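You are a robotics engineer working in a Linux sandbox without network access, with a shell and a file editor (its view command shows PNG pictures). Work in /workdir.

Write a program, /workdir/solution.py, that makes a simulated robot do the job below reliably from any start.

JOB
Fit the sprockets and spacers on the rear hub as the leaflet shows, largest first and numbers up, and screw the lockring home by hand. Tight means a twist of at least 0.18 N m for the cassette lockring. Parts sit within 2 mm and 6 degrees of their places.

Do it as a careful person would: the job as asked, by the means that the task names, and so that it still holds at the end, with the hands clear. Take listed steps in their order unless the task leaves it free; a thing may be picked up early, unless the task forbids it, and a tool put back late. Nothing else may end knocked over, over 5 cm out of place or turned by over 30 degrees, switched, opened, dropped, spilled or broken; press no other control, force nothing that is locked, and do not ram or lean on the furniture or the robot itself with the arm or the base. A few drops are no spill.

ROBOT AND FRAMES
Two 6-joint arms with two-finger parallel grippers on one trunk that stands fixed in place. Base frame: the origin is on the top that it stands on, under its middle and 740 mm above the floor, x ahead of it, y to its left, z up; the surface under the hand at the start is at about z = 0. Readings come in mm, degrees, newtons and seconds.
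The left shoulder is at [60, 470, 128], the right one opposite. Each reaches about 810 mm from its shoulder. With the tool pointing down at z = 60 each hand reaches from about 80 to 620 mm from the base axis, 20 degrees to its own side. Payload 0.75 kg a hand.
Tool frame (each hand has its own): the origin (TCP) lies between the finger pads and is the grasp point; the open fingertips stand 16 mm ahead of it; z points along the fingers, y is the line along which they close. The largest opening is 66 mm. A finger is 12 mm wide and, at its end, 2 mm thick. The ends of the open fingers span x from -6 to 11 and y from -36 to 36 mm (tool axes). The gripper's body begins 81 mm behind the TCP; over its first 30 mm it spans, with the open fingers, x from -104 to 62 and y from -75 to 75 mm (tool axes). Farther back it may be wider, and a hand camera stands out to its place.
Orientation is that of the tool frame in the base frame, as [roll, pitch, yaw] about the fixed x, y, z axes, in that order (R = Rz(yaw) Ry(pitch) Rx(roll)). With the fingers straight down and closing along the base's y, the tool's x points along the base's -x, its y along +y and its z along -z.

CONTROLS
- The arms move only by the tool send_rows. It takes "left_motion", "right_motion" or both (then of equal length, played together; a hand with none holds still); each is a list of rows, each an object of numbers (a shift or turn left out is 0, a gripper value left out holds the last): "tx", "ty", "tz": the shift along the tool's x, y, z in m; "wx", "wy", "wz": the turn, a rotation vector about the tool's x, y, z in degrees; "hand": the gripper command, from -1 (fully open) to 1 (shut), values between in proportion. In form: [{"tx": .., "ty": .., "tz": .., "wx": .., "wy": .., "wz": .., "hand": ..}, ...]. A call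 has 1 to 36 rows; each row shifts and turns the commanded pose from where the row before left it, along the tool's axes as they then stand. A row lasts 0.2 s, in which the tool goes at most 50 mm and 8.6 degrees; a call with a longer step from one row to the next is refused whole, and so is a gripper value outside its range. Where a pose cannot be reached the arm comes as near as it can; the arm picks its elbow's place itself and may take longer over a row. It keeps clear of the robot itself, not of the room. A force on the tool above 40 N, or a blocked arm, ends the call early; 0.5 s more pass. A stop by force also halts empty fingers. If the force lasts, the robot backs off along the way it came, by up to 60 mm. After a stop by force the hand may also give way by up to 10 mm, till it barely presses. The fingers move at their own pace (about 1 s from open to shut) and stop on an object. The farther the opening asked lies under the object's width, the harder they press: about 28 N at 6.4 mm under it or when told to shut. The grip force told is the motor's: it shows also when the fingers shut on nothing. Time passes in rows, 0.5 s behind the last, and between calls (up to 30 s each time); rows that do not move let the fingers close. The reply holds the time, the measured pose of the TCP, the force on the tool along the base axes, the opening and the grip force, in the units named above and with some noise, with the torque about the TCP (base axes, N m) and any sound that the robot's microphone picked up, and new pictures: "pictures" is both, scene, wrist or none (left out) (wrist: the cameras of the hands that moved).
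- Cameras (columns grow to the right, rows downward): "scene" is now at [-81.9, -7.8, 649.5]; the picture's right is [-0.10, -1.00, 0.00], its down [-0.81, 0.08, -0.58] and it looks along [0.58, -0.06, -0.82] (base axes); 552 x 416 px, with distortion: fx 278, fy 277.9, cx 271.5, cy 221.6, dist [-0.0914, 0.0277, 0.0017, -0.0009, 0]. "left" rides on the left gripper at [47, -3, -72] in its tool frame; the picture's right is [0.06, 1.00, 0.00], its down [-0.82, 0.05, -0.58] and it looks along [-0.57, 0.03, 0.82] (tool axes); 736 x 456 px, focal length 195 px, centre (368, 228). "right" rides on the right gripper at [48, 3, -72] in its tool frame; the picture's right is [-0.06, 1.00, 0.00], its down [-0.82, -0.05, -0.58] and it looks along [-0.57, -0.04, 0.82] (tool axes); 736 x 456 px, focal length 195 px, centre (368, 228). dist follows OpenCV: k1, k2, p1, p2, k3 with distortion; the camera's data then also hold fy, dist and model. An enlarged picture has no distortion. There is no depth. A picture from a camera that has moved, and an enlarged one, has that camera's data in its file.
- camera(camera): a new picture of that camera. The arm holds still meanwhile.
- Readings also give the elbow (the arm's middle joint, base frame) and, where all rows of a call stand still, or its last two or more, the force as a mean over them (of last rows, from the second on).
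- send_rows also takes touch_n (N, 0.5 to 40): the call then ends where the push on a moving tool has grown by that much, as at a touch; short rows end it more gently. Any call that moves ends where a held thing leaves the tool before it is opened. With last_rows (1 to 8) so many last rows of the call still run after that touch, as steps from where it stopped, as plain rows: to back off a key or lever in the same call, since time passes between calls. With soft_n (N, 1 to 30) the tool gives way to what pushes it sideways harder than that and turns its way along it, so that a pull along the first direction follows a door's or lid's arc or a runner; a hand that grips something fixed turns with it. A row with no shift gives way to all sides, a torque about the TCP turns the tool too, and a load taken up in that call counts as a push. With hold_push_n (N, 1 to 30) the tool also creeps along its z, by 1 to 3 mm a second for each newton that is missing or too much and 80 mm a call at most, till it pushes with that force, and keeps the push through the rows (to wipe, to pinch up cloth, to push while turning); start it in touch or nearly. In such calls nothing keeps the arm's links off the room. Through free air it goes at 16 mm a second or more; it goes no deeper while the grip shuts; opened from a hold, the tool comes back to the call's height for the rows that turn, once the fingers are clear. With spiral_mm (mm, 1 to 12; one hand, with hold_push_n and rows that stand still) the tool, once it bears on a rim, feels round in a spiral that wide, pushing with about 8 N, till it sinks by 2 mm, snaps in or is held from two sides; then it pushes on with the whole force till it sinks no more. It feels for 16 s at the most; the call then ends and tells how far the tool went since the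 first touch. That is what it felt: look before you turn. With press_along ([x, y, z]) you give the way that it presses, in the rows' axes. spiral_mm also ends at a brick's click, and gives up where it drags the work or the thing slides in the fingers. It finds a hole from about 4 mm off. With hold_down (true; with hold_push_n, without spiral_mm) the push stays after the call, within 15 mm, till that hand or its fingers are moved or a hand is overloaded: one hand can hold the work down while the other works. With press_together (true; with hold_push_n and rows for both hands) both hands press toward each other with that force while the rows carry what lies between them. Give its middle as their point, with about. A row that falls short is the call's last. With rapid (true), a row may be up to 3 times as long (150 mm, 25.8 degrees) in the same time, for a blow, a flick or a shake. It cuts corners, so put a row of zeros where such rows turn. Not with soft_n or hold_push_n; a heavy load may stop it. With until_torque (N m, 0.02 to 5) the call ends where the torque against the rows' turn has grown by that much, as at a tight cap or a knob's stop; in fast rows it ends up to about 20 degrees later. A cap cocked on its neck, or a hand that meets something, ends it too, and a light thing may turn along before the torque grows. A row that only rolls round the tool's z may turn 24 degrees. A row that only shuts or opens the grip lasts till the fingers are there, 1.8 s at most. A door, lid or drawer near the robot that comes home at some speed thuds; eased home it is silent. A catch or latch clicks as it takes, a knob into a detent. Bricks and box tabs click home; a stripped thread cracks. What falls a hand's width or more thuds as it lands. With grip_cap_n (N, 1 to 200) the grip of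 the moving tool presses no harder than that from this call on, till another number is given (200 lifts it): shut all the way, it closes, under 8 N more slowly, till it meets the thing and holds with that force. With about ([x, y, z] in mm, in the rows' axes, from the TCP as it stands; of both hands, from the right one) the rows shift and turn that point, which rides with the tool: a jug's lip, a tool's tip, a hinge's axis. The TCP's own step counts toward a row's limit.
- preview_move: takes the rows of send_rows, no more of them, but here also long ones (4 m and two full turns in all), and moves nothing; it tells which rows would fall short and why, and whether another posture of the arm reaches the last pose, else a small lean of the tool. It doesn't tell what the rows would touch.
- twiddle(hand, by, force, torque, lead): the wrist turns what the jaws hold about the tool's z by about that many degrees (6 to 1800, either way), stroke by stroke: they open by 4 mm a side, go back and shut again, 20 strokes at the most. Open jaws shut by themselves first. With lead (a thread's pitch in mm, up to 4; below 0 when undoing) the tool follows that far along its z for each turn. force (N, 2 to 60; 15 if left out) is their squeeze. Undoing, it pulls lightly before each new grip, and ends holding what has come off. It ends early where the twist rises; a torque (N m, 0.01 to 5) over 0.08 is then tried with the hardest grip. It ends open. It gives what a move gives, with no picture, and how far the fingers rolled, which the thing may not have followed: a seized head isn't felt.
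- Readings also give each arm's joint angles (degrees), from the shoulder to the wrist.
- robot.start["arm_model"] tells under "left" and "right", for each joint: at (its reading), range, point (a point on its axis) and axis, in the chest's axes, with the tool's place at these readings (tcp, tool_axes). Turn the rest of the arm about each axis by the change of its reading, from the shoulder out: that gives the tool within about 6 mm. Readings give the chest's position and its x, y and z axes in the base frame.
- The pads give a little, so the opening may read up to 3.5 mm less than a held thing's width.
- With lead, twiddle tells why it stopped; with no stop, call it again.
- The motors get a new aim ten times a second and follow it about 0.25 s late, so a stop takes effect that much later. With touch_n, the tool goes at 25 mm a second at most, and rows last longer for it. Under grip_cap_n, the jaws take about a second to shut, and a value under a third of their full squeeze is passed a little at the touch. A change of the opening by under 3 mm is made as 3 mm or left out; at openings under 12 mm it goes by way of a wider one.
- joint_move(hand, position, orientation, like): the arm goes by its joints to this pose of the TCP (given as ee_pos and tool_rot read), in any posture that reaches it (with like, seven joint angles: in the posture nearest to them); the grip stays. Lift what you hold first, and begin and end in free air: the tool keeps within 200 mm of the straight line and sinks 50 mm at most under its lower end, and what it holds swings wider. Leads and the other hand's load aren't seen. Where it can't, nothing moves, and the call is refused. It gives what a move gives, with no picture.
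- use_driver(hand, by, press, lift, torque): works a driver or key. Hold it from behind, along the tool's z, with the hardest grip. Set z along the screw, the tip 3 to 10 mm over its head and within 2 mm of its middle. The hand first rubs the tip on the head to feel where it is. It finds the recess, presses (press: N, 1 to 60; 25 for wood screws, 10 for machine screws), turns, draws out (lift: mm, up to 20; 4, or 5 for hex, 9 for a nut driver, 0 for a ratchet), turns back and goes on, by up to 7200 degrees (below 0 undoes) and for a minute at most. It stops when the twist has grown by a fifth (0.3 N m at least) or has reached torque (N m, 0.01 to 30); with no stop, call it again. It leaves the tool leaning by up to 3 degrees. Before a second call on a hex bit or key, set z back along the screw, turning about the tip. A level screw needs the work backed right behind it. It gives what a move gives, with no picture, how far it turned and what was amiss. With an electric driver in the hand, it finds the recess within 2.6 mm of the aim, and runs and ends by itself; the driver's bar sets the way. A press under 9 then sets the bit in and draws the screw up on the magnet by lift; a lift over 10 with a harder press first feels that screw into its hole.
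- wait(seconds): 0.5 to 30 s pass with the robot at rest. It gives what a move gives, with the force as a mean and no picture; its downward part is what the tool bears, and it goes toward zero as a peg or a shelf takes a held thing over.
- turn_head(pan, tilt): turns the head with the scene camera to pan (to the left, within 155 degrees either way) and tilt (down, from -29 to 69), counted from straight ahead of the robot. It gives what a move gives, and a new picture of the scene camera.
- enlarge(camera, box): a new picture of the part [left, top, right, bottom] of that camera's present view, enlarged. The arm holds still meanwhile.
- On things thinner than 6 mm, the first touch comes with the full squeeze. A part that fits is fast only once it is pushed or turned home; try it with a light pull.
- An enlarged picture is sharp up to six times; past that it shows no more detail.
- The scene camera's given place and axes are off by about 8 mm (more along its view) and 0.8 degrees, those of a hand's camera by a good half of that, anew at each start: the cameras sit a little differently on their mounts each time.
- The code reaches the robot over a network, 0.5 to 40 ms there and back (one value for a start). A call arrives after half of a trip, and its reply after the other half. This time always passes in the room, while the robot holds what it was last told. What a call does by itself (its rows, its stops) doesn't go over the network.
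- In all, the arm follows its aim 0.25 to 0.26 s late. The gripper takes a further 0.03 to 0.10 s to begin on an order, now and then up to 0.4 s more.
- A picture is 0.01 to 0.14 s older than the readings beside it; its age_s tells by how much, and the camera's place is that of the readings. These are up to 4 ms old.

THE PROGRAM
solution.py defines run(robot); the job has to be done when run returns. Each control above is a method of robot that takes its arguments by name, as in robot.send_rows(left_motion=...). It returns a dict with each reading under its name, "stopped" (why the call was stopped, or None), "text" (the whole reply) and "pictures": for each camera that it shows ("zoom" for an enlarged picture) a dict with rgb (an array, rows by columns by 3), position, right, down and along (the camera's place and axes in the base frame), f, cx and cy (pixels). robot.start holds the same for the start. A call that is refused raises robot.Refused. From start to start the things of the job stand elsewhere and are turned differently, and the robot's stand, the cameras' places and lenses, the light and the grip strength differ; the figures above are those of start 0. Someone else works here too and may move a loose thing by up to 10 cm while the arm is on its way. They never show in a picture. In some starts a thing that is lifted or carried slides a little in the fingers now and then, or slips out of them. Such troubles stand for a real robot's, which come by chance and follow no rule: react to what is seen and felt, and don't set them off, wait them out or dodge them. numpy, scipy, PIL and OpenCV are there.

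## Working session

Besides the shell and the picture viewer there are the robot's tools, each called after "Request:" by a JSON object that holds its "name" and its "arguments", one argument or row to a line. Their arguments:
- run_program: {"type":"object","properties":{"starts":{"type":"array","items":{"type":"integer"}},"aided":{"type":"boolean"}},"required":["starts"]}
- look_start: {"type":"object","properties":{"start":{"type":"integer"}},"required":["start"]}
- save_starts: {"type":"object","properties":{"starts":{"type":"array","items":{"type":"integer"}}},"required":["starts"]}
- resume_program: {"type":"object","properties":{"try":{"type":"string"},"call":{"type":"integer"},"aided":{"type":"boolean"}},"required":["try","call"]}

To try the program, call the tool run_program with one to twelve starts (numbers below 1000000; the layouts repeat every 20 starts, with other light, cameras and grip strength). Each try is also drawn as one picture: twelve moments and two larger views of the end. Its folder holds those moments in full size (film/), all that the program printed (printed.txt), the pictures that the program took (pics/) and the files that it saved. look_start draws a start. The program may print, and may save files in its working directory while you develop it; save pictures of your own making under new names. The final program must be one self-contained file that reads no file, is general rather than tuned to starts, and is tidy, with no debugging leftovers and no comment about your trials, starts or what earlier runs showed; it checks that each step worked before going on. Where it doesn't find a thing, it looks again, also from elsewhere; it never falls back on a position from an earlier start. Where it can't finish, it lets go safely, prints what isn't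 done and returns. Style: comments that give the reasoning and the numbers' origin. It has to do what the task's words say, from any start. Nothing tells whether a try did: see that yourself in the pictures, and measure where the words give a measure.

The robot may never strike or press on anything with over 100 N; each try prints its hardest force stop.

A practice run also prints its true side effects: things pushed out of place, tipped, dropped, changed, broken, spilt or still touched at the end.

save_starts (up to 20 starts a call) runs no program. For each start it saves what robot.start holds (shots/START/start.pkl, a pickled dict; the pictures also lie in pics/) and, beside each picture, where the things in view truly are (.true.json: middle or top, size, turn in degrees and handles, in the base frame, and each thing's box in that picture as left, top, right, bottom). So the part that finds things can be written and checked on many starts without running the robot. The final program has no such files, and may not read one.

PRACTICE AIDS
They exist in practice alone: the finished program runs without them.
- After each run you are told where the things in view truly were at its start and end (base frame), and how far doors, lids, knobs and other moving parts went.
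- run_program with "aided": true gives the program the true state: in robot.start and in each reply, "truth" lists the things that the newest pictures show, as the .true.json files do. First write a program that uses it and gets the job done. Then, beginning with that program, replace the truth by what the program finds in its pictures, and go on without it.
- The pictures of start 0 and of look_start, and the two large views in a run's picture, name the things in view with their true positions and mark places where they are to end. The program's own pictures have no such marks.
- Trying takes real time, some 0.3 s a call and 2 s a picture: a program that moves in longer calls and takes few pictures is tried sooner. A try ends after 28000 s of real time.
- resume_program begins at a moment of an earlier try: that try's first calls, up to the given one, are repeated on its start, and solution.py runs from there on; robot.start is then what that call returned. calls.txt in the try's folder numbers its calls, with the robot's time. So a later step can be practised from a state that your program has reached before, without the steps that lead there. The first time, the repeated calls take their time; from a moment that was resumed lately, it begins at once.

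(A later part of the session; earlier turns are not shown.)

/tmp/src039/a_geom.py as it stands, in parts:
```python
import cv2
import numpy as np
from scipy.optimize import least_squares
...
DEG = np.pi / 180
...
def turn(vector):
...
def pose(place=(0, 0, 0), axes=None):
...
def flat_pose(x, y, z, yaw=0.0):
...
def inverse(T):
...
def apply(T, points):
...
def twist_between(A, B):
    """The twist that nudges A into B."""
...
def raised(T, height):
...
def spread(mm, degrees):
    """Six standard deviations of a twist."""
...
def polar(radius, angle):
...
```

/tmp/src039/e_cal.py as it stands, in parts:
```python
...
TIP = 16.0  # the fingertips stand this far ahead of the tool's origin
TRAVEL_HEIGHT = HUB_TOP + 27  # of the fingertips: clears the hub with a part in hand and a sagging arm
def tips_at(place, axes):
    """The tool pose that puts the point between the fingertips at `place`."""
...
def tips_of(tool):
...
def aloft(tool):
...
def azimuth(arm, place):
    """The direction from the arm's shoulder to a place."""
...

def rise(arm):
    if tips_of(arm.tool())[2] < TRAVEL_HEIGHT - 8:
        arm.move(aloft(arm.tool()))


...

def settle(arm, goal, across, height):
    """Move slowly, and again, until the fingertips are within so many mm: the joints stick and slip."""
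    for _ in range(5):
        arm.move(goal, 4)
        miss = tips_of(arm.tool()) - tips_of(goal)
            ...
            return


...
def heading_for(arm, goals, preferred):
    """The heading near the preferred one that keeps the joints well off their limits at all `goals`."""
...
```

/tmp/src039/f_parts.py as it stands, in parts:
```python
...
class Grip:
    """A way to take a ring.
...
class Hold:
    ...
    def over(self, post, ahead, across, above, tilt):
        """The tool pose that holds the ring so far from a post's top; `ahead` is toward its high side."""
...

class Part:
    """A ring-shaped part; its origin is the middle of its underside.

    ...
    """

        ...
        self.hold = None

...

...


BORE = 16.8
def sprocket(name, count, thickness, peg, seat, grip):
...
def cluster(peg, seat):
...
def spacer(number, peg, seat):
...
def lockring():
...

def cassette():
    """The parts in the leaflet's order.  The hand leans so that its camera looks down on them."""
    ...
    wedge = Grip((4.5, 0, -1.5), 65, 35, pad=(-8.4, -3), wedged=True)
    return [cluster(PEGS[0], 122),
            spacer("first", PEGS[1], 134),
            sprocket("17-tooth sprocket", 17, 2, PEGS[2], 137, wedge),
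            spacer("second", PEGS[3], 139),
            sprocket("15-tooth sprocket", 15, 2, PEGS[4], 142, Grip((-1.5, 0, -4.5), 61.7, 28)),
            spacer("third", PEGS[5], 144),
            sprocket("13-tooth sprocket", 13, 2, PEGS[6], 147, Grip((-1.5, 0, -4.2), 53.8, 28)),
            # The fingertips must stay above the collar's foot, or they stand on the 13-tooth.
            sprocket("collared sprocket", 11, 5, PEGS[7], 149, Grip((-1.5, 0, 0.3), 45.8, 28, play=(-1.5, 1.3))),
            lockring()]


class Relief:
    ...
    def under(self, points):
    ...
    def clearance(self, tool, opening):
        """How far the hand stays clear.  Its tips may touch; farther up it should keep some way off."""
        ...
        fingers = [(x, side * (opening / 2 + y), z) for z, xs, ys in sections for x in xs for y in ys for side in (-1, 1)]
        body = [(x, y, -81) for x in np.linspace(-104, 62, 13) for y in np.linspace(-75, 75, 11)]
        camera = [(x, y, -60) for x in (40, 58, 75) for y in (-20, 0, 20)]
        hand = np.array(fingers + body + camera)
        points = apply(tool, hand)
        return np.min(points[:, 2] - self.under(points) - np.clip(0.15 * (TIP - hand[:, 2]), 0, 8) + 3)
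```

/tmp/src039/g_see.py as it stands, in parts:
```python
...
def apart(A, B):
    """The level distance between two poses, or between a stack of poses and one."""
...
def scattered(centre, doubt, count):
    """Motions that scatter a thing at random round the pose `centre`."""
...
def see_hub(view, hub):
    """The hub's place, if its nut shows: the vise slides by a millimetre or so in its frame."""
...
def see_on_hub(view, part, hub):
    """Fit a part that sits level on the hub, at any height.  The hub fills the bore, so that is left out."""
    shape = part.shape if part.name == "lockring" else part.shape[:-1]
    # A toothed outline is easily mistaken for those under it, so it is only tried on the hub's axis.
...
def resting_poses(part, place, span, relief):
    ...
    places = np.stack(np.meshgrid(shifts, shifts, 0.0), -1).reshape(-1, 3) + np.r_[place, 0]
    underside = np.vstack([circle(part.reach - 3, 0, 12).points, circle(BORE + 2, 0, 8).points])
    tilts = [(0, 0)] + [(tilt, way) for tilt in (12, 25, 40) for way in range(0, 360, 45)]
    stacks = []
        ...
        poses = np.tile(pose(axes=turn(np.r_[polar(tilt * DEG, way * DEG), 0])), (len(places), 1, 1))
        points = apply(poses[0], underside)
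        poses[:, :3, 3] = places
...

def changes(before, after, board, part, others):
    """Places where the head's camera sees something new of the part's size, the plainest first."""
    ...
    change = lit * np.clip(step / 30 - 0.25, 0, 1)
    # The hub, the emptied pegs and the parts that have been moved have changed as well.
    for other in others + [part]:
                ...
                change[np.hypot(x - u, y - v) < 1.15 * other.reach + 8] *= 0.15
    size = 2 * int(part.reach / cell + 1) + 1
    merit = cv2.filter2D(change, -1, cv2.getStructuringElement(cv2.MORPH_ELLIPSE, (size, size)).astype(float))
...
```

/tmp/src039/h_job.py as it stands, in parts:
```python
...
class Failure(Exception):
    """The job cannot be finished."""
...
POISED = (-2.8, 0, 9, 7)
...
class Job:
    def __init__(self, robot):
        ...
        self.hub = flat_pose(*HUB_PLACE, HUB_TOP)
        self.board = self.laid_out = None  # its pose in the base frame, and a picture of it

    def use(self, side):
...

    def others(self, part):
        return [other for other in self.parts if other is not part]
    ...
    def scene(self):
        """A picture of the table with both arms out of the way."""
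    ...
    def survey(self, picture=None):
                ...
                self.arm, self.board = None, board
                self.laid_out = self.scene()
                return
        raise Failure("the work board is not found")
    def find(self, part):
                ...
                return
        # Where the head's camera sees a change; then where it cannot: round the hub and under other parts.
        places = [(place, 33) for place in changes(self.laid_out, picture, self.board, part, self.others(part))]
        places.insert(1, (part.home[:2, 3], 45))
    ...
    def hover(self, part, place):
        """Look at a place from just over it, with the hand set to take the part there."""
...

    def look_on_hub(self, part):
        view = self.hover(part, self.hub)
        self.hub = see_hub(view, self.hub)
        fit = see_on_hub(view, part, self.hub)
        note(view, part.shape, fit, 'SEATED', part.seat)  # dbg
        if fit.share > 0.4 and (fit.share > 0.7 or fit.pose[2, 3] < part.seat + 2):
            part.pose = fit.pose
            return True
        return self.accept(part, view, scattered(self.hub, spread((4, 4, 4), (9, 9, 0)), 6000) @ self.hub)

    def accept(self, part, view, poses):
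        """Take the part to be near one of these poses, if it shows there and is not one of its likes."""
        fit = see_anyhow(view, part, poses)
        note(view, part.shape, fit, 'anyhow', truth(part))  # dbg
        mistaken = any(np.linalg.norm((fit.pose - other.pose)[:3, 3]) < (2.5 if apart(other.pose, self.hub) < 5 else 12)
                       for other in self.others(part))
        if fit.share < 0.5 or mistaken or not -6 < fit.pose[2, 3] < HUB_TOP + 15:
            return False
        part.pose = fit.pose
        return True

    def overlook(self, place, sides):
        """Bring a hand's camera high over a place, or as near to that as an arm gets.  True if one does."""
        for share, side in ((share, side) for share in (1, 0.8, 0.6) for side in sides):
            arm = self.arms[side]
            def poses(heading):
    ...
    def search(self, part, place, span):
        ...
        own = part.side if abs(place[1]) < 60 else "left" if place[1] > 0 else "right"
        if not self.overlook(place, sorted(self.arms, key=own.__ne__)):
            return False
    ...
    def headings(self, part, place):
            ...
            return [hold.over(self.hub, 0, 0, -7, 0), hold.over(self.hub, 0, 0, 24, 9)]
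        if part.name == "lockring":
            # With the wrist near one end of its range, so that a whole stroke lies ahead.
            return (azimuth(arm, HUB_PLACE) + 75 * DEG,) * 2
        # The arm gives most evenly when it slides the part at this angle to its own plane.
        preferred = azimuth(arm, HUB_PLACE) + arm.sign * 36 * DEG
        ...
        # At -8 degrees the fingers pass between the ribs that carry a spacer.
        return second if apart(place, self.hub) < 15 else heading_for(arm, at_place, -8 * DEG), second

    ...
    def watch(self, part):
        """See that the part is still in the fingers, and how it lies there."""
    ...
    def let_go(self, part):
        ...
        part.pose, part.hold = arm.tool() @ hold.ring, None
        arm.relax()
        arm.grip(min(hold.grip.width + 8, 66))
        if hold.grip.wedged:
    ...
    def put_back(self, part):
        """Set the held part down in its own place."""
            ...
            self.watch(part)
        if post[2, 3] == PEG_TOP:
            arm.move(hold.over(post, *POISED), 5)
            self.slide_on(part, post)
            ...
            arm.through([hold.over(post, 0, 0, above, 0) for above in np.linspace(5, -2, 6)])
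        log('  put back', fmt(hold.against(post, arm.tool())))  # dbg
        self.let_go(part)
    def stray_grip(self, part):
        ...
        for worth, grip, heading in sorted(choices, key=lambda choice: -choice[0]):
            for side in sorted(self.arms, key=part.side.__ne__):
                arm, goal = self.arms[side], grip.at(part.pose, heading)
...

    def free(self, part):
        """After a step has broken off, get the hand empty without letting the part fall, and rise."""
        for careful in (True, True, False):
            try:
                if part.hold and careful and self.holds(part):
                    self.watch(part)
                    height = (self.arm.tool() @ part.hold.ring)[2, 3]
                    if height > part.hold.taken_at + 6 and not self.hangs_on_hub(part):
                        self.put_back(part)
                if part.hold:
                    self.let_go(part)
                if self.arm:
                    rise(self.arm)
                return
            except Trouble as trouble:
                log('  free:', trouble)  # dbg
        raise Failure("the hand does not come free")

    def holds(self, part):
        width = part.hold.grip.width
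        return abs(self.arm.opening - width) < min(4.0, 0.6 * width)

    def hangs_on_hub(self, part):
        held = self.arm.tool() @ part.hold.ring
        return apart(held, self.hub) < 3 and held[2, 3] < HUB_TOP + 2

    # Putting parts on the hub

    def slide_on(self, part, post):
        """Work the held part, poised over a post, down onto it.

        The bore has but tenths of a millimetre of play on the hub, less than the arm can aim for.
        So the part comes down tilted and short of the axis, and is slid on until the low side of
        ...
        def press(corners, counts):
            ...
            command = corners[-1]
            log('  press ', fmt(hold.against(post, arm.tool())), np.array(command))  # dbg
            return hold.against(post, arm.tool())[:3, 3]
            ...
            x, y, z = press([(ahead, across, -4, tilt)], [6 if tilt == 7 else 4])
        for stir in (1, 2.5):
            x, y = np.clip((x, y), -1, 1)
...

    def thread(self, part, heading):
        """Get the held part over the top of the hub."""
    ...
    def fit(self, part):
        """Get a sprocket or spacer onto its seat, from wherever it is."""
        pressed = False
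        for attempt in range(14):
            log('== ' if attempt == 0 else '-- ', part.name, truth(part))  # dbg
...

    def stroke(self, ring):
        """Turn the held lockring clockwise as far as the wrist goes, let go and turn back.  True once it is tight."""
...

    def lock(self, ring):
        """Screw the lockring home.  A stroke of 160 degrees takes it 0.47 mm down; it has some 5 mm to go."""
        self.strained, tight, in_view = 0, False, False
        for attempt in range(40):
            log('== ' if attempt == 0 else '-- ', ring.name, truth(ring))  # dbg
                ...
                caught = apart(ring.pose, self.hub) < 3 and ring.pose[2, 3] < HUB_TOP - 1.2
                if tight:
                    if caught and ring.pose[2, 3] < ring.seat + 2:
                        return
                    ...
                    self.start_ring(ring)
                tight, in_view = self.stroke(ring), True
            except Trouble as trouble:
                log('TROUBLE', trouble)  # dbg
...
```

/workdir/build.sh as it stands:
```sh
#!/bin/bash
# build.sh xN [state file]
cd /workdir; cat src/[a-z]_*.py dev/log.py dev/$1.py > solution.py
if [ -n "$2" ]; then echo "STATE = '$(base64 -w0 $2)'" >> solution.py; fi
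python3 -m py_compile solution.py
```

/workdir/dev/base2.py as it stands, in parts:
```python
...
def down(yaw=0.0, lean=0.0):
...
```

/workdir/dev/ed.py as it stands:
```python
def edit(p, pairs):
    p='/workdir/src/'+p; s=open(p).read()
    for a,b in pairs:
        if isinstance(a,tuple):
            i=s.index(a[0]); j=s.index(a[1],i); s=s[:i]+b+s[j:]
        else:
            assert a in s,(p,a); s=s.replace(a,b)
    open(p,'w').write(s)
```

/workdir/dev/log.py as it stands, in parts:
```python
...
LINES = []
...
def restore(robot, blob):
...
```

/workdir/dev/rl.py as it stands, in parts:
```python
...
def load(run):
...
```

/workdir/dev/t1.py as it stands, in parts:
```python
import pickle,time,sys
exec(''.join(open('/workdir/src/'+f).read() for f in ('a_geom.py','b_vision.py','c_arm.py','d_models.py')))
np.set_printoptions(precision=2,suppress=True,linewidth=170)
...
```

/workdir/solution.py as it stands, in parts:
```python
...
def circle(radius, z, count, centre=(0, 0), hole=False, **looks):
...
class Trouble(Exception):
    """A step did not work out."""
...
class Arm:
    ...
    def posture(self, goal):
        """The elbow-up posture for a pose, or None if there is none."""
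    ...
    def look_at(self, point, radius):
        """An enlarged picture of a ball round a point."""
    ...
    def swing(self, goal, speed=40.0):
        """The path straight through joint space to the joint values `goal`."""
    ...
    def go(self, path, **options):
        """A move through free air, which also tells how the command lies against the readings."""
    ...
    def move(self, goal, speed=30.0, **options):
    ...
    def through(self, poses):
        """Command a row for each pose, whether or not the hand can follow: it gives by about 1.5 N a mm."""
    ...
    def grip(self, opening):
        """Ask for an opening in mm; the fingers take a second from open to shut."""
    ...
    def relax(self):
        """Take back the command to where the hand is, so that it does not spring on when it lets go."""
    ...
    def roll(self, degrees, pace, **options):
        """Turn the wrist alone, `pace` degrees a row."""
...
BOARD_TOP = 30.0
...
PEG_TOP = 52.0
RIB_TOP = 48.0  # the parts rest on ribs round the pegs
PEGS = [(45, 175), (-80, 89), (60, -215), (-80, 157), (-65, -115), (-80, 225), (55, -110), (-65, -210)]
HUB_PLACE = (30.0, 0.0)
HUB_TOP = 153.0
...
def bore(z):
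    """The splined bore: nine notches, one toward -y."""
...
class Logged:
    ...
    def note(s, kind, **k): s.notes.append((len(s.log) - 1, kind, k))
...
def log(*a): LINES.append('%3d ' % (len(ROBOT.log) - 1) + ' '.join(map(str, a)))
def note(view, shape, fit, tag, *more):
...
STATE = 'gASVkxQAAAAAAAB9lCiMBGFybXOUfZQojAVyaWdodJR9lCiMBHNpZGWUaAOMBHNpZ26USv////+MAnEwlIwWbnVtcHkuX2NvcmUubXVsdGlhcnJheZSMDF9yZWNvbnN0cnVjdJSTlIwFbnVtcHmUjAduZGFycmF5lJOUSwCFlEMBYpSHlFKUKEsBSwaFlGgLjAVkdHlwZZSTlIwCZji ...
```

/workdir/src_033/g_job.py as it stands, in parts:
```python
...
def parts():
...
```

```bash
cd /workdir && cat > /tmp/e1.py <<'EOF'
exec(open('/workdir/dev/ed.py').read())
edit('e_cal.py', [
(("def rise(arm):", "def settle("), '''def overhead(arm, tool):
    """That pose, raised to the travel height.  Where the arm does not reach it, the hand leans a little."""
    tool = aloft(tool)
    across = np.r_[polar(1, azimuth(arm, tips_of(tool)) - 90 * DEG), 0]
    leaning = [tips_at(tips_of(tool), turn(across * lean * DEG) @ tool[:3, :3]) for lean in (0, 6, -6, 12, -12, 18)]
    return next((goal for goal in leaning if arm.posture(goal) is not None), tool)


def rise(arm):
    if tips_of(arm.tool())[2] < TRAVEL_HEIGHT - 8:
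        arm.move(overhead(arm, arm.tool()))


def travel(arm, goal, **options):
    """Go to a pose: straight if it is close by, else up, over everything and down."""
    if tips_of(goal)[2] >= TRAVEL_HEIGHT:
        goal = overhead(arm, goal)
    twist = twist_between(arm.tool(), goal)
    if np.linalg.norm(twist[:3]) > 45 or np.linalg.norm(twist[3:]) > 20 * DEG:
        q = arm.posture(overhead(arm, goal))
        if q is None:
            raise Trouble("the %s arm cannot reach that far" % arm.side)
        rise(arm)
        arm.go(arm.swing(q), **options)
    arm.move(goal, **options)


'''),
])
edit('f_parts.py', [
(("class Part:", "def cassette():"), '''BORE = 16.8  # the mean radius of the bores


class Part:
    """A ring-shaped part; its origin is the middle of its underside.

    `shape` holds its edges, outline first, and `rough` circles that fit it at any turn.
    `radius` is that of its top and `reach` its greatest.  `home` is where it is laid
    out and `seat` the height at which it belongs on the hub.
    """

    teeth = 0

    def __init__(self, name, radius, thickness, home, seat, grip):
        self.name, self.thickness, self.seat, self.grip = name, thickness, seat, grip
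        self.radius = self.reach = radius
        self.home = self.pose = flat_pose(*home)
        self.side = "left" if home[1] >= 0 else "right"
        self.hold = None

    def post(self, place, turned):
        """The pose for it at a place.  Sprockets are laid out in line with the hub's
        splines and keep that turn; a plain ring may take any."""
        return flat_pose(*place, 0.0 if self.teeth else turned)

    def underside(self):
        return np.vstack([circle(self.reach - 3, 0, 12).points, circle(BORE + 2, 0, 8).points])

    def stray_grips(self):
        """Grips that work on the bare mat: one finger in the bore and one outside."""
        wall = self.radius - BORE
        low = max(self.thickness - 5, -1)
        return [Grip((lean / 9 - 5, side * (BORE + wall / 2), low), wall - 1, lean, camera_ahead)
                for lean in (3, 18, 33) for side in (-1, 1) for camera_ahead in (True, False)]


class Sprocket(Part):
    def __init__(self, name, count, thickness, peg, seat, grip):
        pitch = 6.35 / np.sin(np.pi / count)  # the radius of the pitch circle
        super().__init__(name, pitch + 0.4, thickness, (*peg, RIB_TOP), seat, grip)
        self.teeth = count
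        self.shape = [teeth(count, thickness, 2), bore(thickness)]
        self.rough = [circle(radius, thickness, points, hole=hole, tint=tint) for tint in (greyness, None)
                      for radius, points, hole in ((pitch - 0.9, 24, False), (BORE, 12, True))]


class Cluster(Sprocket):
    """The three largest sprockets, of 28, 24 and 21 teeth, which are joined."""

    def __init__(self, peg, seat):
        # They are too wide for the hand and are taken by their wall, the inner finger
        # 5 mm down the bore.  That leaves 7 mm of the bore free for the hub.
        super().__init__("sprocket cluster", 21, 12.2, peg, seat, Grip((-4.8, 29.3, 7.4), 27.5, 8, play=(-1.2, 3)))
        self.reach = 59
        self.shape = [teeth(28, 2.2, 2.2), teeth(21, 12.2, 0), bore(12.2)]
        self.rough.append(circle(55.8, 2.2, 24, tint=greyness))


class Spacer(Part):
    def __init__(self, name, peg, seat):
        super().__init__(name, 20.85, 2.8, (*peg, RIB_TOP), seat, Grip((-1.5, 0, -4.2), 40.4, 24))
        self.shape = [circle(20.85, 2.8, 72, tint=redness, wall=2.8),
                      circle(17.6, 2.8, 72, hole=True, tint=redness, wall=2.8)]
        self.rough = [circle(22.5, 2.8, 24, tint=redness), circle(16.0, 2.8, 24, hole=True, tint=redness)]


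class Lockring(Part):
    def __init__(self, place, seat):
        # It is held upright and on the axis of the wrist, which turns it.
        super().__init__("lockring", 19.6, 13.5, (*place, BOARD_TOP), seat, Grip((0, 0, 10), 37.6, 0, False, (0, TIP)))
        self.shape = [circle(19.6, 13.4, 60), circle(10.5, 13.5, 48, hole=True)]
        self.rough = [circle(19.6, 13.4, 24, tint=goldness), circle(10.5, 13.4, 16, hole=True)]

    def stray_grips(self):
        return [Grip((lean / 9 - 5, 0, 8), 37.6, lean, camera_ahead)
                for lean in (3, 18, 33) for camera_ahead in (True, False)]


'''),
("[cluster(PEGS[0], 122),", "[Cluster(PEGS[0], 122),"),
('spacer("first",', 'Spacer("first spacer",'), ('spacer("second",', 'Spacer("second spacer",'), ('spacer("third",', 'Spacer("third spacer",'),
('  sprocket("1', '  Sprocket("1'), ('  sprocket("coll', '  Sprocket("coll'),
("            lockring()]", "            Lockring((-82, 0), 147)]"),
(("        body = [(x, y, -81)", "        points = apply(tool, hand)"), '''        # The gripper's body is a cross: the fingers' rail, a block on one side and the camera on the other.
        rail = [(x, y, -81) for x in np.linspace(-28, 28, 5) for y in np.linspace(-75, 75, 11)]
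        block = [(x, y, -81) for x in np.linspace(-104, -40, 6) for y in np.linspace(-26, 26, 5)]
        camera = [(x, y, -60) for x in (38, 52, 66) for y in (-16, 0, 16)]
        hand = np.array(fingers + rail + block + camera)
'''),
])
edit('g_see.py', [
('part.name == "lockring"', 'isinstance(part, Lockring)'),
("    underside = np.vstack([circle(part.reach - 3, 0, 12).points, circle(BORE + 2, 0, 8).points])\n", ""),
("apply(poses[0], underside)", "apply(poses[0], part.underside())"),
("def changes(before, after, board, part, others):", "def changes(before, after, board, part):"),
(("    # The hub, the emptied pegs", "    size = 2 * int("), '''    # The place that the part has left has changed as well.
    eye = apply(inverse(board), after["position"])
    u, v, _ = eye + (part.home[:3, 3] - eye) * (eye[2] - BOARD_TOP) / (eye[2] - part.home[2, 3] - part.thickness / 2)
    change[np.hypot(x - u, y - v) < 1.15 * part.reach + 8] *= 0.15
'''),
])
edit('h_job.py', [
("        self.board = self.laid_out = None  # its pose in the base frame, and a picture of it\n",
 "        self.board = None  # its pose in the base frame\n        self.before = None  # a picture of it from before the part in hand was touched\n"),
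("                self.laid_out = self.scene()\n", ""),
(("        places = [(place, 33) for place in changes(", "        sweep = "), '''        places = [(place, 33) for place in changes(self.before, picture, self.board, part)]
        places.insert(1, (part.home[:2, 3], 105))
'''),
("        # Where the head's camera sees a change; then where it cannot: round the hub and under other parts.\n",
 "        # Where the head's camera sees a change, and within the 10 cm by which someone may have moved the part.\n        # Then everywhere, for that camera does not see behind the hub or under other parts.\n"),
(("    def look_on_hub(self, part):", "    def accept(self"), '''    def look_on_hub(self, part):
        """Look for the part on the hub, from close by and then from high above."""
        return (self.shows_on_hub(part, self.hover(part, self.hub))
                or self.overlook(self.hub[:2, 3], part.side)
                and self.shows_on_hub(part, self.arm.look_at(self.hub[:3, 3], part.reach + 12)))

    def shows_on_hub(self, part, view):
        self.hub = see_hub(view, self.hub)
        fit = see_on_hub(view, part, self.hub)
        note(view, part.shape, fit, 'SEATED', part.seat)  # dbg
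        # Seated, a sprocket stands steel on steel and may show only a third of its outline; a wrong
        # fit finds a tenth.  Higher up it may hang askew, so there a free fit has the first say.
        seated = fit.pose[2, 3] < part.seat + 2
        askew = scattered(self.hub, spread((4, 4, 4), (9, 9, 0)), 6000) @ self.hub
        if fit.share < (0.27 if seated else 0.7) and self.accept(part, view, askew):
            return True
        if fit.share < (0.27 if seated else 0.35):
            return False
        part.pose = fit.pose
        return True

'''),
("    def overlook(self, place, sides):", "    def overlook(self, place, preferred):"),
("        for share, side in ((share, side) for share in (1, 0.8, 0.6) for side in sides):", "        for share, side in itertools.product((1, 0.8, 0.6), self.sides(preferred)):"),
("        if not self.overlook(place, sorted(self.arms, key=own.__ne__)):", "        if not self.overlook(place, own):"),
("            for side in sorted(self.arms, key=part.side.__ne__):", "            for side in self.sides(part.side):"),
("    def others(self, part):", '''    def sides(self, preferred):
        return sorted(self.arms, key=lambda side: side != preferred)

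    def others(self, part):'''),
(('        if part.name == "lockring":\n            # With', "        # The arm gives most evenly"), '''        on_hub = apart(place, self.hub) < 15
        if isinstance(part, Lockring):
            # On the hub the wrist is near one end of its range, so that a whole stroke lies ahead.
            # On the mat, at -40 degrees, the cassette stands in a corner of the gripper's cross.
            second = azimuth(arm, HUB_PLACE) + 75 * DEG
            return second if on_hub else heading_for(arm, at_place, -40 * DEG), second
'''),
("        return second if apart(place, self.hub) < 15 else heading_for(arm, at_place, -8 * DEG), second", "        return second if on_hub else heading_for(arm, at_place, -8 * DEG), second"),
("        arm.relax()\n        arm.grip(min(hold.grip.width + 8, 66))", "        arm.grip(min(hold.grip.width + 8, 66))"),
(("        if post[2, 3] == PEG_TOP:\n", "        log('  put back'"), '''        if post[2, 3] < PEG_TOP:
            arm.move(hold.over(post, 0, 0, 6, 0), 5)
            arm.through([hold.over(post, 0, 0, above, 0) for above in np.linspace(5, -2, 6)])
        elif hold.grip.side and not part.teeth:
            # The finger in a spacer's bore would stand on the peg; the wide bore drops over it by itself.
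            settle(arm, hold.over(post, 0, 0, 2, 0), 1.0, 1.0)
        else:
            arm.move(hold.over(post, *POISED), 5)
            self.slide_on(part, post)
'''),
(("    def free(self, part):", "    def holds(self"), '''    def free(self, part):
        """After a step has broken off, get the hand empty without letting the part fall, and rise."""
        for set_down in (self.take_back, self.take_back, self.lower, None):
            try:
                if part.hold and set_down and self.holds(part):
                    set_down(part)
                if part.hold:
                    self.let_go(part)
                if self.arm:
                    rise(self.arm)
                return
            except Trouble as trouble:
                log('  free:', trouble)  # dbg
        raise Failure("the hand does not come free")

    def take_back(self, part):
        """Put the held part back, unless it is not lifted yet or hangs on the hub."""
        self.watch(part)
        held = self.arm.tool() @ part.hold.ring
        hangs = apart(held, self.hub) < 3 and held[2, 3] < HUB_TOP + 2
        if held[2, 3] > part.hold.taken_at + 6 and not hangs:
            self.put_back(part)

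    def lower(self, part):
        """Lower the held part to whatever is under it."""
        arm, relief = self.arm, self.relief(part)
        underside = apply(arm.tool() @ part.hold.ring, part.underside())
        gap = min(np.min(underside[:, 2] - relief.under(underside)), relief.clearance(arm.tool(), arm.opening))
        if gap > 2:
            arm.move(raised(arm.tool(), 1 - gap), 15)

'''),
(("    def hangs_on_hub(self", "    # Putting parts on the hub"), ""),
(("        for stir in (1, 2.5):", "    def thread(self"), '''        depth = -7
        for stir in (1, 2.5, 1.5):
            x, y = np.clip((x, y), -1, 1)
            x, y, z = press([(x + 1, y, depth + 1, 0), (x, y + stir, depth + 0.5, 0), (x - stir, y, depth, 0),
                             (x, y - stir, depth, 0), (x, y, depth, 0)], [4, 3, 3, 3, 2])
            if z < -2.5:
                break
            # The joints' friction may take up most of the push.  A part held by its wall bears no more.
            if arm.force[2] < 7 and not hold.grip.side:
                depth -= 4

'''),
("np.array(command))  # dbg", "np.array(command), arm.force)  # dbg"),
("        pressed = False\n        for attempt in range(14):", "        self.before, pressed = self.scene(), False\n        for attempt in range(14):"),
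(("    def stroke(self, ring):", "    def lock(self, ring):"), '''    def strain(self, limit):
        """Turn the lockring on in small steps, the wrist no farther than `limit`.  True if it stands firm."""
        arm = self.arm
        width, strained = arm.opening, 0
        # Pressed down, the ring may snag short of home; a light pull lets it pass.
        arm.through([raised(arm.tool(), 2)])
        for _ in range(10):
            # Fingers that slip round for long walk off the ring.
            if strained == 3 or arm.q[5] < limit or abs(arm.opening - width) > 1:
                break
            if arm.roll(-4, 1, rest=3):
                raise Trouble("the hand was stopped while tightening")
            # The twist as read includes the wrist's own friction, under 0.1 N m, on top of the 0.18 asked for.
            strained += arm.reply["left_moment"][2] > 0.27
            log('  tight ', '%.0f' % ((arm.q[5] - limit) / DEG - 155), arm.reply['left_moment'], arm.force, arm.opening)  # dbg
        return strained == 3

    def stroke(self, ring):
        """Turn the held lockring clockwise as far as it goes, let go and turn back.  True if it stood firm."""
        arm = self.arm
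        start = arm.q[5]
        stopped = arm.roll(-160, 5, until_torque=0.15)
        log('  turned ', '%.0f' % ((arm.q[5] - start) / DEG), arm.force, arm.reply['left_moment'], arm.opening)  # dbg
        firm = bool(stopped) and self.strain(start - 155 * DEG)
        ring.pose, ring.hold = flat_pose(*(arm.tool() @ ring.hold.ring)[:3, 3]), None
        arm.relax()
        arm.grip(50)
        arm.move(raised(arm.tool(), 6), 10)
        arm.roll((start - arm.aim[5]) / DEG, 20)
        return firm

'''),
("        self.strained, tight, in_view = 0, False, False\n", "        self.before, firm, in_view = self.scene(), 0, False\n"),
("                if tight:\n", "                # A snag gives way to a fresh grip, so the ring is tight when it has stood firm in three.\n                if firm == 3:\n"),
("                tight, in_view = self.stroke(ring), True\n", "                firm = firm + 1 if self.stroke(ring) else 0\n                in_view = True\n"),
])
edit('a_geom.py', [("import cv2\n", "import itertools\n\nimport cv2\n")])
EOF
python3 /tmp/e1.py && ./build.sh none && python3 -m pyflakes solution.py 2>/dev/null | head; cat dev/rl.py; ls shots | head -50 | tr '\n' ' '
```

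```text
import pickle,time,sys,glob
exec(''.join(open(f).read() for f in sorted(glob.glob('/workdir/src/[a-z]_*.py'))))
np.set_printoptions(precision=2,suppress=True,linewidth=190)
class Rb: pass
def load(run):
    L,N=pickle.load(open(glob.glob(f'/workdir/runs/{run}*/log.pkl')[0],'rb'))
    for nm,k,r in L:
        for c,p in (r.get('pictures') or {}).items(): p['rgb']=cv2.imdecode(p['rgb'],1)
    rb=Rb();rb.start=L[0][2]
    return L,N,rb
def sheet(ims,cols=2,out='/tmp/a.png',w=736,gamma=1):
    ims=[cv2.resize((255*(np.clip(i,0,255)/255.)**gamma).astype(np.uint8),(w,w*456//736),interpolation=cv2.INTER_AREA) for i in ims]
    ims+=[ims[0]*0]*(-len(ims)%cols)
    cv2.imwrite(out,np.vstack([np.hstack(ims[j:j+cols]) for j in range(0,len(ims),cols)])[...,::-1])
def overlay(v,shape,T,img=None,col=(0,255,0)):
    img=v.rgb.astype(np.uint8).copy() if img is None else img
    for e in shape:
        px,n,ok=v.trace(e.outline(apply(inverse(T),v.camera[:3,3])),e.along,T)
        for u in px[ok]: cv2.circle(img,(int(round(u[0]*16)),int(round(u[1]*16))),14,col,-1,cv2.LINE_AA,4)
    return img
def state(N,name,rb=None):
    i,t,k=[n for n in N if n[1]=='state' and n[2]['name']==name][-1]
    arms=[]
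    for d in pickle.loads(k['arms']):
        a=Arm.__new__(Arm);a.__dict__.update(d);arms.append(a)
    return i,arms,pickle.loads(k['more'])
0 1 10 11 12 13 14 15 16 17 18 19 2 3 4 5 6 7 8 9 
```

```bash
cd /workdir && ls -la /tmp/state.pkl && cat > dev/x21.py <<'EOF'
def experiment(robot):
    job = restore(robot, base64.b64decode(STATE)); ring = job.parts[-1]
    try: job.lock(ring)
    finally:
        for l in LINES: print(l[:130])
EOF
./build.sh x21 /tmp/state.pkl
```

```text
-rw-r--r-- 1 agent agent 5278 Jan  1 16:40 /tmp/state.pkl
```

Request:
{"name": "resume_program", "arguments": {
  "try": "039_start48",
  "call": 441,
  "aided": true
}}

```text
start 48: the program ran to its end; ended at 883 s after 59 calls; force stops 0; side effects: none; picture: runs/044_start48/film.png
truly, at the start (base frame, mm): sprocket cluster middle [285.0, 245.0, 54.0], turned -90.0 degrees; spacer ring middle [160.0, 295.0, 50.0], turned -90.0 degrees; seventeen-tooth sprocket middle [300.0, -145.0, 49.0], turned -90.0 degrees; spacer ring middle [160.0, 227.0, 50.0], turned -90.0 degrees; fifteen-tooth sprocket middle [175.0, -45.0, 49.0], turned -90.0 degrees; spacer ring middle [160.0, 159.0, 50.0], turned -90.0 degrees; thirteen-tooth sprocket middle [295.0, -40.0, 49.0], turned -90.0 degrees; collared sprocket middle [175.0, -140.0, 51.0], turned -90.0 degrees; cassette lockring middle [158.0, 70.0, 37.0], turned -90.0 degrees; rear hub middle [270.0, 70.0, 92.0], turned -90.0 degrees; cassette work board middle [240.0, 70.0, 26.0], turned -90.0 degrees; cassette leaflet middle [501.0, 49.0, 133.0], turned -88.0 degrees
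truly, at the end (base frame, mm): sprocket cluster middle [270.0, 71.0, 128.0], turned -91.0 degrees; seventeen-tooth sprocket middle [270.0, 71.0, 138.0], turned -91.0 degrees; fifteen-tooth sprocket middle [270.0, 71.0, 143.0], turned -92.0 degrees; thirteen-tooth sprocket middle [270.0, 71.0, 147.0], turned -92.0 degrees; collared sprocket middle [270.0, 71.0, 151.0], turned -92.0 degrees; cassette lockring middle [270.0, 71.0, 155.0], turned 92.0 degrees; rear hub middle [270.0, 71.0, 92.0], turned -91.0 degrees; cassette work board middle [240.0, 71.0, 26.0], turned -90.0 degrees; cassette leaflet middle [501.0, 49.0, 133.0], turned -88.0 degrees; spares tin middle [560.0, -415.0, 28.0], turned -96.0 degrees
  4 ==  lockring TRUE (31 1 155 y183 t0)
  8  hub      [30.95 1.82 153.00 | -0.0 0.0 -0.0] sh 0.66
  8  SEATED   [31.00 1.93 147.11 | -0.1 1.2 0.0] sh 0.81 147
 11   grip  [ 30.91   1.77 155.5 ] 37.8
 12   turned  -3 [ 0.4 -0.4  1.2] [-0.07, 0.02, -0.28] 37.8
 14   tight  -4 [-0.12, -0.19, 0.28] [-1.8  2.2 -0.2] 37.8
 15   tight  -8 [0.16, -0.05, 0.23] [ 1.3 -3.   0.7] 37.5
 16   tight  -13 [-0.04, -0.1, 0.15] [ 0.8 -2.2  0. ] 37.8
 17   tight  -16 [-0.05, -0.1, 0.26] [-0.8  1.6 -0.2] 37.8
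 18   tight  -19 [0.01, 0.08, 0.36] [-1.7 -0.1 -0.6] 37.8
 19   tight  -23 [0.1, 0.03, 0.37] [-0.9  0.4  0.4] 37.8
 23 --  lockring TRUE (31 0 155 y183 t0)
 24  hub      [31.30 1.83 153.00 | -0.0 0.0 0.0] sh 0.47
 24  ring     [31.13 1.68 147.50 | -0.2 0.6 -0.0] sh 0.84
 29   grip  [ 31.65   1.68 157.21] 37.8
 30   turned  -4 [-0.3 -0.4  1.2] [-0.12, 0.01, -0.27] 37.8
 32   tight  -4 [-0.13, -0.13, 0.29] [-0.8  2.2 -0.8] 37.8
 33   tight  -8 [0.01, -0.1, 0.3] [-0.2 -1.3  0.3] 37.5
 34   tight  -12 [0.03, 0.06, 0.23] [ 0.2 -0.7 -0.3] 37.5
 35   tight  -16 [0.01, 0.15, 0.29] [ 1.  -4.1 -0.2] 37.5
 39 --  lockring TRUE (30 0 155 y182 t0)
 40  hub      [30.96 1.28 152.99 | 0.0 0.0 -0.1] sh 0.34
 40  ring     [30.86 1.16 147.33 | -0.1 0.5 -0.0] sh 0.79
 46   grip  [ 30.63   1.05 157.11] 37.8
 47   turned  -4 [ 0.3  1.7 -0.2] [-0.17, -0.01, -0.21] 37.8
 49   tight  -4 [-0.12, -0.16, 0.26] [-0.8  2.6 -6.1] 37.8
 50   tight  -8 [0.04, 0.08, 0.32] [ 0.9 -0.8 -3.2] 37.8
 51   tight  -12 [-0.01, 0.06, 0.24] [-0.4 -1.2 -3.5] 37.5
 52   tight  -16 [-0.12, 0.07, 0.27] [ 0.3 -0.1 -3.2] 37.8
 53   tight  -19 [-0.08, 0.04, 0.36] [-0.5 -0.1 -2.4] 37.8
 54   tight  -24 [-0.2, -0.05, 0.34] [-3.5  2.8 -4.5] 37.8
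 58 --  lockring TRUE (30 0 155 y182 t0)
 59  hub      [30.56 0.92 153.00 | 0.0 0.0 -0.1] sh 0.52
 59  ring     [30.74 1.07 147.19 | -0.2 0.5 0.0] sh 0.80
 59 DONE
```

```bash
cd /workdir && cat > /tmp/e2.py <<'EOF'
exec(open('/workdir/dev/ed.py').read())
edit('h_job.py', [
(("        # Pressed down, the ring may snag", "        for _ in range(10):"), '''        # Pressed down, the ring may snag short of home.  Eased back and under a light pull, it passes.
        arm.roll(6, 2)
        start = arm.tool()
        for lift in (3, 5, 7, 9):
            arm.through([raised(start, lift)])
            log('  pull  ', lift, arm.force, tips_of(arm.tool()))  # dbg
            if arm.force[2] < -7:
                break
'''),
("        for _ in range(10):\n            # Fingers", "        for _ in range(12):\n            # Fingers"),
("arm.reply['left_moment'], arm.force, arm.opening)  # dbg\n        return strained", "arm.reply['left_moment'], arm.force, arm.opening)  # dbg\n        return strained"),
])
EOF
python3 /tmp/e2.py && ./build.sh x21 /tmp/state.pkl
```

```text
(no output)
```

Request:
{"name": "resume_program", "arguments": {
  "try": "039_start48",
  "call": 441,
  "aided": true
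}}

```text
start 48: the program ran to its end; ended at 928 s after 86 calls; force stops 0; side effects: none; picture: runs/045_start48/film.png
truly, at the start (base frame, mm): sprocket cluster middle [285.0, 245.0, 54.0], turned -90.0 degrees; spacer ring middle [160.0, 295.0, 50.0], turned -90.0 degrees; seventeen-tooth sprocket middle [300.0, -145.0, 49.0], turned -90.0 degrees; spacer ring middle [160.0, 227.0, 50.0], turned -90.0 degrees; fifteen-tooth sprocket middle [175.0, -45.0, 49.0], turned -90.0 degrees; spacer ring middle [160.0, 159.0, 50.0], turned -90.0 degrees; thirteen-tooth sprocket middle [295.0, -40.0, 49.0], turned -90.0 degrees; collared sprocket middle [175.0, -140.0, 51.0], turned -90.0 degrees; cassette lockring middle [158.0, 70.0, 37.0], turned -90.0 degrees; rear hub middle [270.0, 70.0, 92.0], turned -90.0 degrees; cassette work board middle [240.0, 70.0, 26.0], turned -90.0 degrees; cassette leaflet middle [501.0, 49.0, 133.0], turned -88.0 degrees
truly, at the end (base frame, mm): sprocket cluster middle [270.0, 71.0, 128.0], turned -90.0 degrees; spacer ring middle [270.0, 71.0, 145.0], turned -116.0 degrees; seventeen-tooth sprocket middle [270.0, 72.0, 138.0], turned -91.0 degrees; fifteen-tooth sprocket middle [270.0, 71.0, 143.0], turned -91.0 degrees; thirteen-tooth sprocket middle [270.0, 71.0, 148.0], turned -92.0 degrees; collared sprocket middle [270.0, 71.0, 151.0], turned -92.0 degrees; cassette lockring middle [270.0, 71.0, 155.0], turned 57.0 degrees; rear hub middle [270.0, 71.0, 92.0], turned -91.0 degrees; cassette work board middle [240.0, 71.0, 26.0], turned -90.0 degrees; cassette leaflet middle [501.0, 49.0, 133.0], turned -88.0 degrees; spares tin middle [560.0, -415.0, 28.0], turned -96.0 degrees
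.9] 37.8
 24   tight  -32 [-0.13, 0.05, 0.27] [-1.5  1.  -0.5] 37.8
 25   tight  -36 [-0.15, 0.01, 0.34] [-0.7  1.3  0.2] 37.8
 26   tight  -41 [-0.18, 0.06, 0.27] [-0.9  0.4  0. ] 37.5
 30 --  lockring TRUE (30 1 155 y152 t0)
 31  hub      [30.91 1.85 153.00 | 0.0 0.0 -0.0] sh 0.36
 31  ring     [30.85 1.74 147.13 | -0.2 0.4 0.0] sh 0.82
 34   grip  [ 30.17   1.62 155.84] 37.8
 35   turned  -3 [0.3 0.6 0.1] [-0.08, 0.04, -0.26] 37.8
 37   pull   3 [-2.4  4.9 -5.1] [ 29.99   1.75 155.84]
 38   pull   5 [-1.1  2.7 -8.5] [ 29.67   2.54 156.78]
 39   tight  0 [-0.19, -0.2, 0.12] [ -0.8   0.2 -12.7] 37.8
 40   tight  -3 [-0.07, -0.01, 0.3] [-0.9 -1.1 -6.7] 37.8
 41   tight  -7 [0.11, 0.07, 0.29] [ 1.4 -4.8 -4.7] 37.8
 42   tight  -12 [-0.09, -0.02, 0.2] [ 1.1 -1.7 -6.8] 37.5
 43   tight  -16 [-0.08, 0.02, 0.18] [ 0.6 -1.1 -7.4] 37.8
 44   tight  -19 [0.11, 0.04, 0.32] [ 2.6 -4.6 -5.1] 37.8
 48 --  lockring TRUE (30 1 155 y152 t0)
 49  hub      [30.91 1.85 153.00 | 0.0 0.0 0.0] sh 0.42
 49  ring     [30.79 1.76 147.19 | -0.1 0.6 0.0] sh 0.81
 53   grip  [ 31.11   1.64 158.09] 37.8
 54   turned  -5 [0.7 1.  0.3] [-0.17, -0.03, -0.25] 37.8
 56   pull   3 [ 0.3  1.1 -9. ] [ 30.91   1.88 158.  ]
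 57   tight  -0 [-0.17, -0.14, 0.22] [-0.3  0.5 -8.2] 37.8
 58   tight  -4 [-0.16, -0.16, 0.3] [-1.3  2.7 -8.7] 37.8
 59   tight  -8 [-0.14, 0.02, 0.31] [-1.5  0.1 -6.3] 37.8
 60   tight  -12 [-0.13, -0.11, 0.17] [ 0.5 -0.9 -6.4] 37.5
 61   tight  -16 [-0.09, -0.14, 0.2] [-2.2  2.6 -6.7] 37.8
 62   tight  -20 [-0.13, 0.01, 0.33] [-1.2  1.9 -4.2] 37.8
 66 --  lockring TRUE (30 1 155 y151 t0)
 67  hub      [30.87 1.88 153.00 | 0.0 0.0 -0.0] sh 0.37
 67  ring     [30.75 1.80 147.31 | -0.2 0.4 0.0] sh 0.84
 70   grip  [ 31.2    1.77 158.11] 37.8
 71   turned  -6 [ 0.5 -0.4  1.4] [-0.14, -0.01, -0.22] 37.8
 73   pull   3 [ 0.5  2.2 -9. ] [ 30.99   2.18 157.92]
 74   tight  -2 [-0.04, -0.1, 0.22] [-0.9 -0.3 -5.3] 37.5
 75   tight  -5 [-0.1, 0.08, 0.23] [-0.3 -1.1 -6.6] 37.8
 76   tight  -10 [-0.09, -0.1, 0.24] [ 0.4 -1.4 -3.9] 37.5
 77   tight  -14 [-0.13, -0.15, 0.12] [ 0.3 -1.1 -5.5] 37.8
 78   tight  -18 [-0.2, 0.03, 0.27] [-1.8  1.  -5.2] 37.8
 79   tight  -21 [0.0, 0.0, 0.33] [-0.9 -2.5 -1.7] 37.8
 80   tight  -25 [-0.19, 0.01, 0.42] [-2.6  2.4 -5.6] 37.8
 81   tight  -29 [0.04, 0.09, 0.34] [-1.4  1.9 -3.1] 37.5
 85 --  lockring TRUE (30 0 155 y147 t0)
 86  hub      [30.43 1.53 152.99 | 0.0 0.0 -0.2] sh 0.49
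 86  ring     [30.62 1.71 147.03 | -0.1 0.5 -0.0] sh 0.84
 86 DONE
```

```bash
cd /workdir && cat > /tmp/g.py <<'EOF'
import pickle,glob,numpy as np
for d in sorted(glob.glob('/workdir/runs/03[3-9]*')):
    try: L,N=pickle.load(open(d+'/log.pkl','rb'))
    except Exception as e: continue
    f={s:[r[s+'_gripper_force'] for n,k,r in L if s+'_gripper_force' in r and r[s+'_gripper_force']>10] for s in ('left','right')}
    print(d[14:],{s:(round(float(np.median(v)),1) if v else None) for s,v in f.items()})
EOF
python3 /tmp/g.py; head -30 runs/045_start48/lines.txt | cut -c1-120
```

```text
033_start20 {'left': 32.8, 'right': 32.9}
033_start21 {'left': 31.9, 'right': 31.7}
033_start23 {'left': 22.1, 'right': None}
033_start26 {'left': 32.9, 'right': 27.4}
033_start27 {'left': 30.9, 'right': 30.9}
033_start30 {'left': 32.9, 'right': 29.0}
033_start31 {'left': 33.0, 'right': 25.8}
033_start35 {'left': 33.0, 'right': 32.6}
034_start26 {'left': None, 'right': 30.6}
034_start30 {'left': None, 'right': 30.3}
034_start31 {'left': None, 'right': 30.7}
034_start32 {'left': None, 'right': 30.4}
035_start23 {'left': 22.0, 'right': 20.9}
035_start26 {'left': 33.0, 'right': 32.6}
035_start30 {'left': 32.9, 'right': 32.7}
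035_start35 {'left': 32.8, 'right': None}
036_start23 {'left': None, 'right': None}
036_start26 {'left': None, 'right': None}
037_start20 {'left': 33.0, 'right': 32.9}
037_start23 {'left': 22.1, 'right': 21.8}
037_start26 {'left': 33.0, 'right': 32.9}
038_start41 {'left': 26.0, 'right': 26.1}
038_start46 {'left': 28.0, 'right': 28.0}
039_start22 {'left': 29.0, 'right': 28.8}
039_start23 {'left': 21.9, 'right': 21.7}
039_start24 {'left': 33.1, 'right': 32.1}
039_start26 {'left': 33.0, 'right': 32.5}
039_start29 {'left': 32.8, 'right': 32.9}
039_start35 {'left': 32.9, 'right': 32.8}
039_start41 {'left': 25.9, 'right': 25.8}
039_start48 {'left': 25.9, 'right': 25.8}
  4 ==  lockring TRUE (31 1 155 y183 t0)
  8  hub      [30.95 1.82 153.00 | -0.0 0.0 -0.0] sh 0.66
  8  SEATED   [31.00 1.93 147.11 | -0.1 1.2 0.0] sh 0.81 147
 11   grip  [ 30.91   1.77 155.5 ] 37.8
 12   turned  -3 [ 0.4 -0.4  1.2] [-0.07, 0.02, -0.28] 37.8
 14   pull   3 [ -1.9   4.2 -10.5] [ 30.96   1.97 155.73]
 15   tight  2 [-0.12, -0.2, 0.06] [-2.   3.7 -4.2] 37.8
 16   tight  -2 [-0.23, -0.19, 0.12] [-0.9  0.7 -4.9] 37.8
 17   tight  -6 [-0.19, -0.13, 0.09] [-1.9  2.6 -2.7] 37.8
 18   tight  -10 [-0.2, -0.19, 0.15] [-1.7  2.7 -4.1] 37.8
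 19   tight  -14 [-0.12, -0.17, 0.15] [-1.   2.6 -3.3] 37.8
 20   tight  -18 [-0.18, -0.15, 0.17] [-1.3  2.4 -4.3] 37.8
 21   tight  -21 [-0.23, -0.14, 0.15] [-1.3  3.7 -2.7] 37.8
 22   tight  -25 [0.17, -0.08, 0.24] [ 0.3 -2.2  0. ] 37.8
 23   tight  -29 [-0.17, -0.04, 0.25] [-1.9  2.7 -0.9] 37.8
 24   tight  -32 [-0.13, 0.05, 0.27] [-1.5  1.  -0.5] 37.8
 25   tight  -36 [-0.15, 0.01, 0.34] [-0.7  1.3  0.2] 37.8
 26   tight  -41 [-0.18, 0.06, 0.27] [-0.9  0.4  0. ] 37.5
 30 --  lockring TRUE (30 1 155 y152 t0)
 31  hub      [30.91 1.85 153.00 | 0.0 0.0 -0.0] sh 0.36
 31  ring     [30.85 1.74 147.13 | -0.2 0.4 0.0] sh 0.82
 34   grip  [ 30.17   1.62 155.84] 37.8
 35   turned  -3 [0.3 0.6 0.1] [-0.08, 0.04, -0.26] 37.8
 37   pull   3 [-2.4  4.9 -5.1] [ 29.99   1.75 155.84]
 38   pull   5 [-1.1  2.7 -8.5] [ 29.67   2.54 156.78]
 39   tight  0 [-0.19, -0.2, 0.12] [ -0.8   0.2 -12.7] 37.8
 40   tight  -3 [-0.07, -0.01, 0.3] [-0.9 -1.1 -6.7] 37.8
 41   tight  -7 [0.11, 0.07, 0.29] [ 1.4 -4.8 -4.7] 37.8
 42   tight  -12 [-0.09, -0.02, 0.2] [ 1.1 -1.7 -6.8] 37.5
 43   tight  -16 [-0.08, 0.02, 0.18] [ 0.6 -1.1 -7.4] 37.8
```

```bash
cd /workdir && cat > /tmp/e3.py <<'EOF'
exec(open('/workdir/dev/ed.py').read())
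edit('h_job.py', [
(("    def strain(self, limit):", "    def lock(self, ring):"), '''    def unsnag(self):
        """Pressed down, the lockring may snag short of home.  Eased back and pulled with some 7 N, it passes."""
        arm = self.arm
        arm.roll(6, 2)
        start = arm.tool()
        for lift in (3, 5, 7, 9):
            arm.through([raised(start, lift)])
            log('  pull  ', lift, arm.force, tips_of(arm.tool()))  # dbg
            if arm.force[2] < -7:
                return

    def strain(self, limit, twist):
        """Turn on in small steps, the wrist no farther than `limit`.  True once three have needed that twist."""
        arm = self.arm
        width, strained = arm.opening, 0
        for _ in range(12):
            # Fingers that slip round for long walk off the ring.
            if strained == 3 or arm.q[5] < limit or abs(arm.opening - width) > 1:
                break
            if arm.roll(-4, 1, rest=3):
                raise Trouble("the hand was stopped while tightening")
            strained += arm.reply[arm.side + "_moment"][2] > twist
            log('  tight ', '%.0f' % ((arm.q[5] - limit) / DEG - 155), arm.reply['left_moment'], arm.force, arm.opening)  # dbg
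        return strained == 3

    def stroke(self, ring, last):
        """Turn the held lockring clockwise as far as it goes, let go and turn back.  True if it stood firm."""
        arm, firm = self.arm, False
        start = arm.q[5]
        if arm.roll(-160, 5, until_torque=0.15):
            log('  stop   ', '%.0f' % ((arm.q[5] - start) / DEG), arm.force, arm.reply['left_moment'], arm.opening)  # dbg
            # A pull uses up some of the fingers' friction, so the last twist is given without.  As read,
            # it includes the wrist's own friction, under 0.1 N m, on top of the 0.18 N m asked for.
            if not last:
                self.unsnag()
            firm = self.strain(start - 155 * DEG, 0.28 if last else 0.2)
        log('  turned ', '%.0f' % ((arm.q[5] - start) / DEG), arm.force, arm.reply['left_moment'], arm.opening)  # dbg
        ring.pose, ring.hold = flat_pose(*(arm.tool() @ ring.hold.ring)[:3, 3]), None
        arm.relax()
        arm.grip(50)
        arm.move(raised(arm.tool(), 6), 10)
        arm.roll((start - arm.aim[5]) / DEG, 20)
        return firm

'''),
("firm + 1 if self.stroke(ring) else 0", "firm + 1 if self.stroke(ring, firm == 2) else 0"),
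("                # A snag gives way to a fresh grip, so the ring is tight when it has stood firm in three.\n", "                # A snag feels like home, so the ring has to stand firm in three grips running.\n"),
])
EOF
python3 /tmp/e3.py && ./build.sh none && rm -rf /tmp/src046 && cp -r src /tmp/src046
```

```text
(no output)
```

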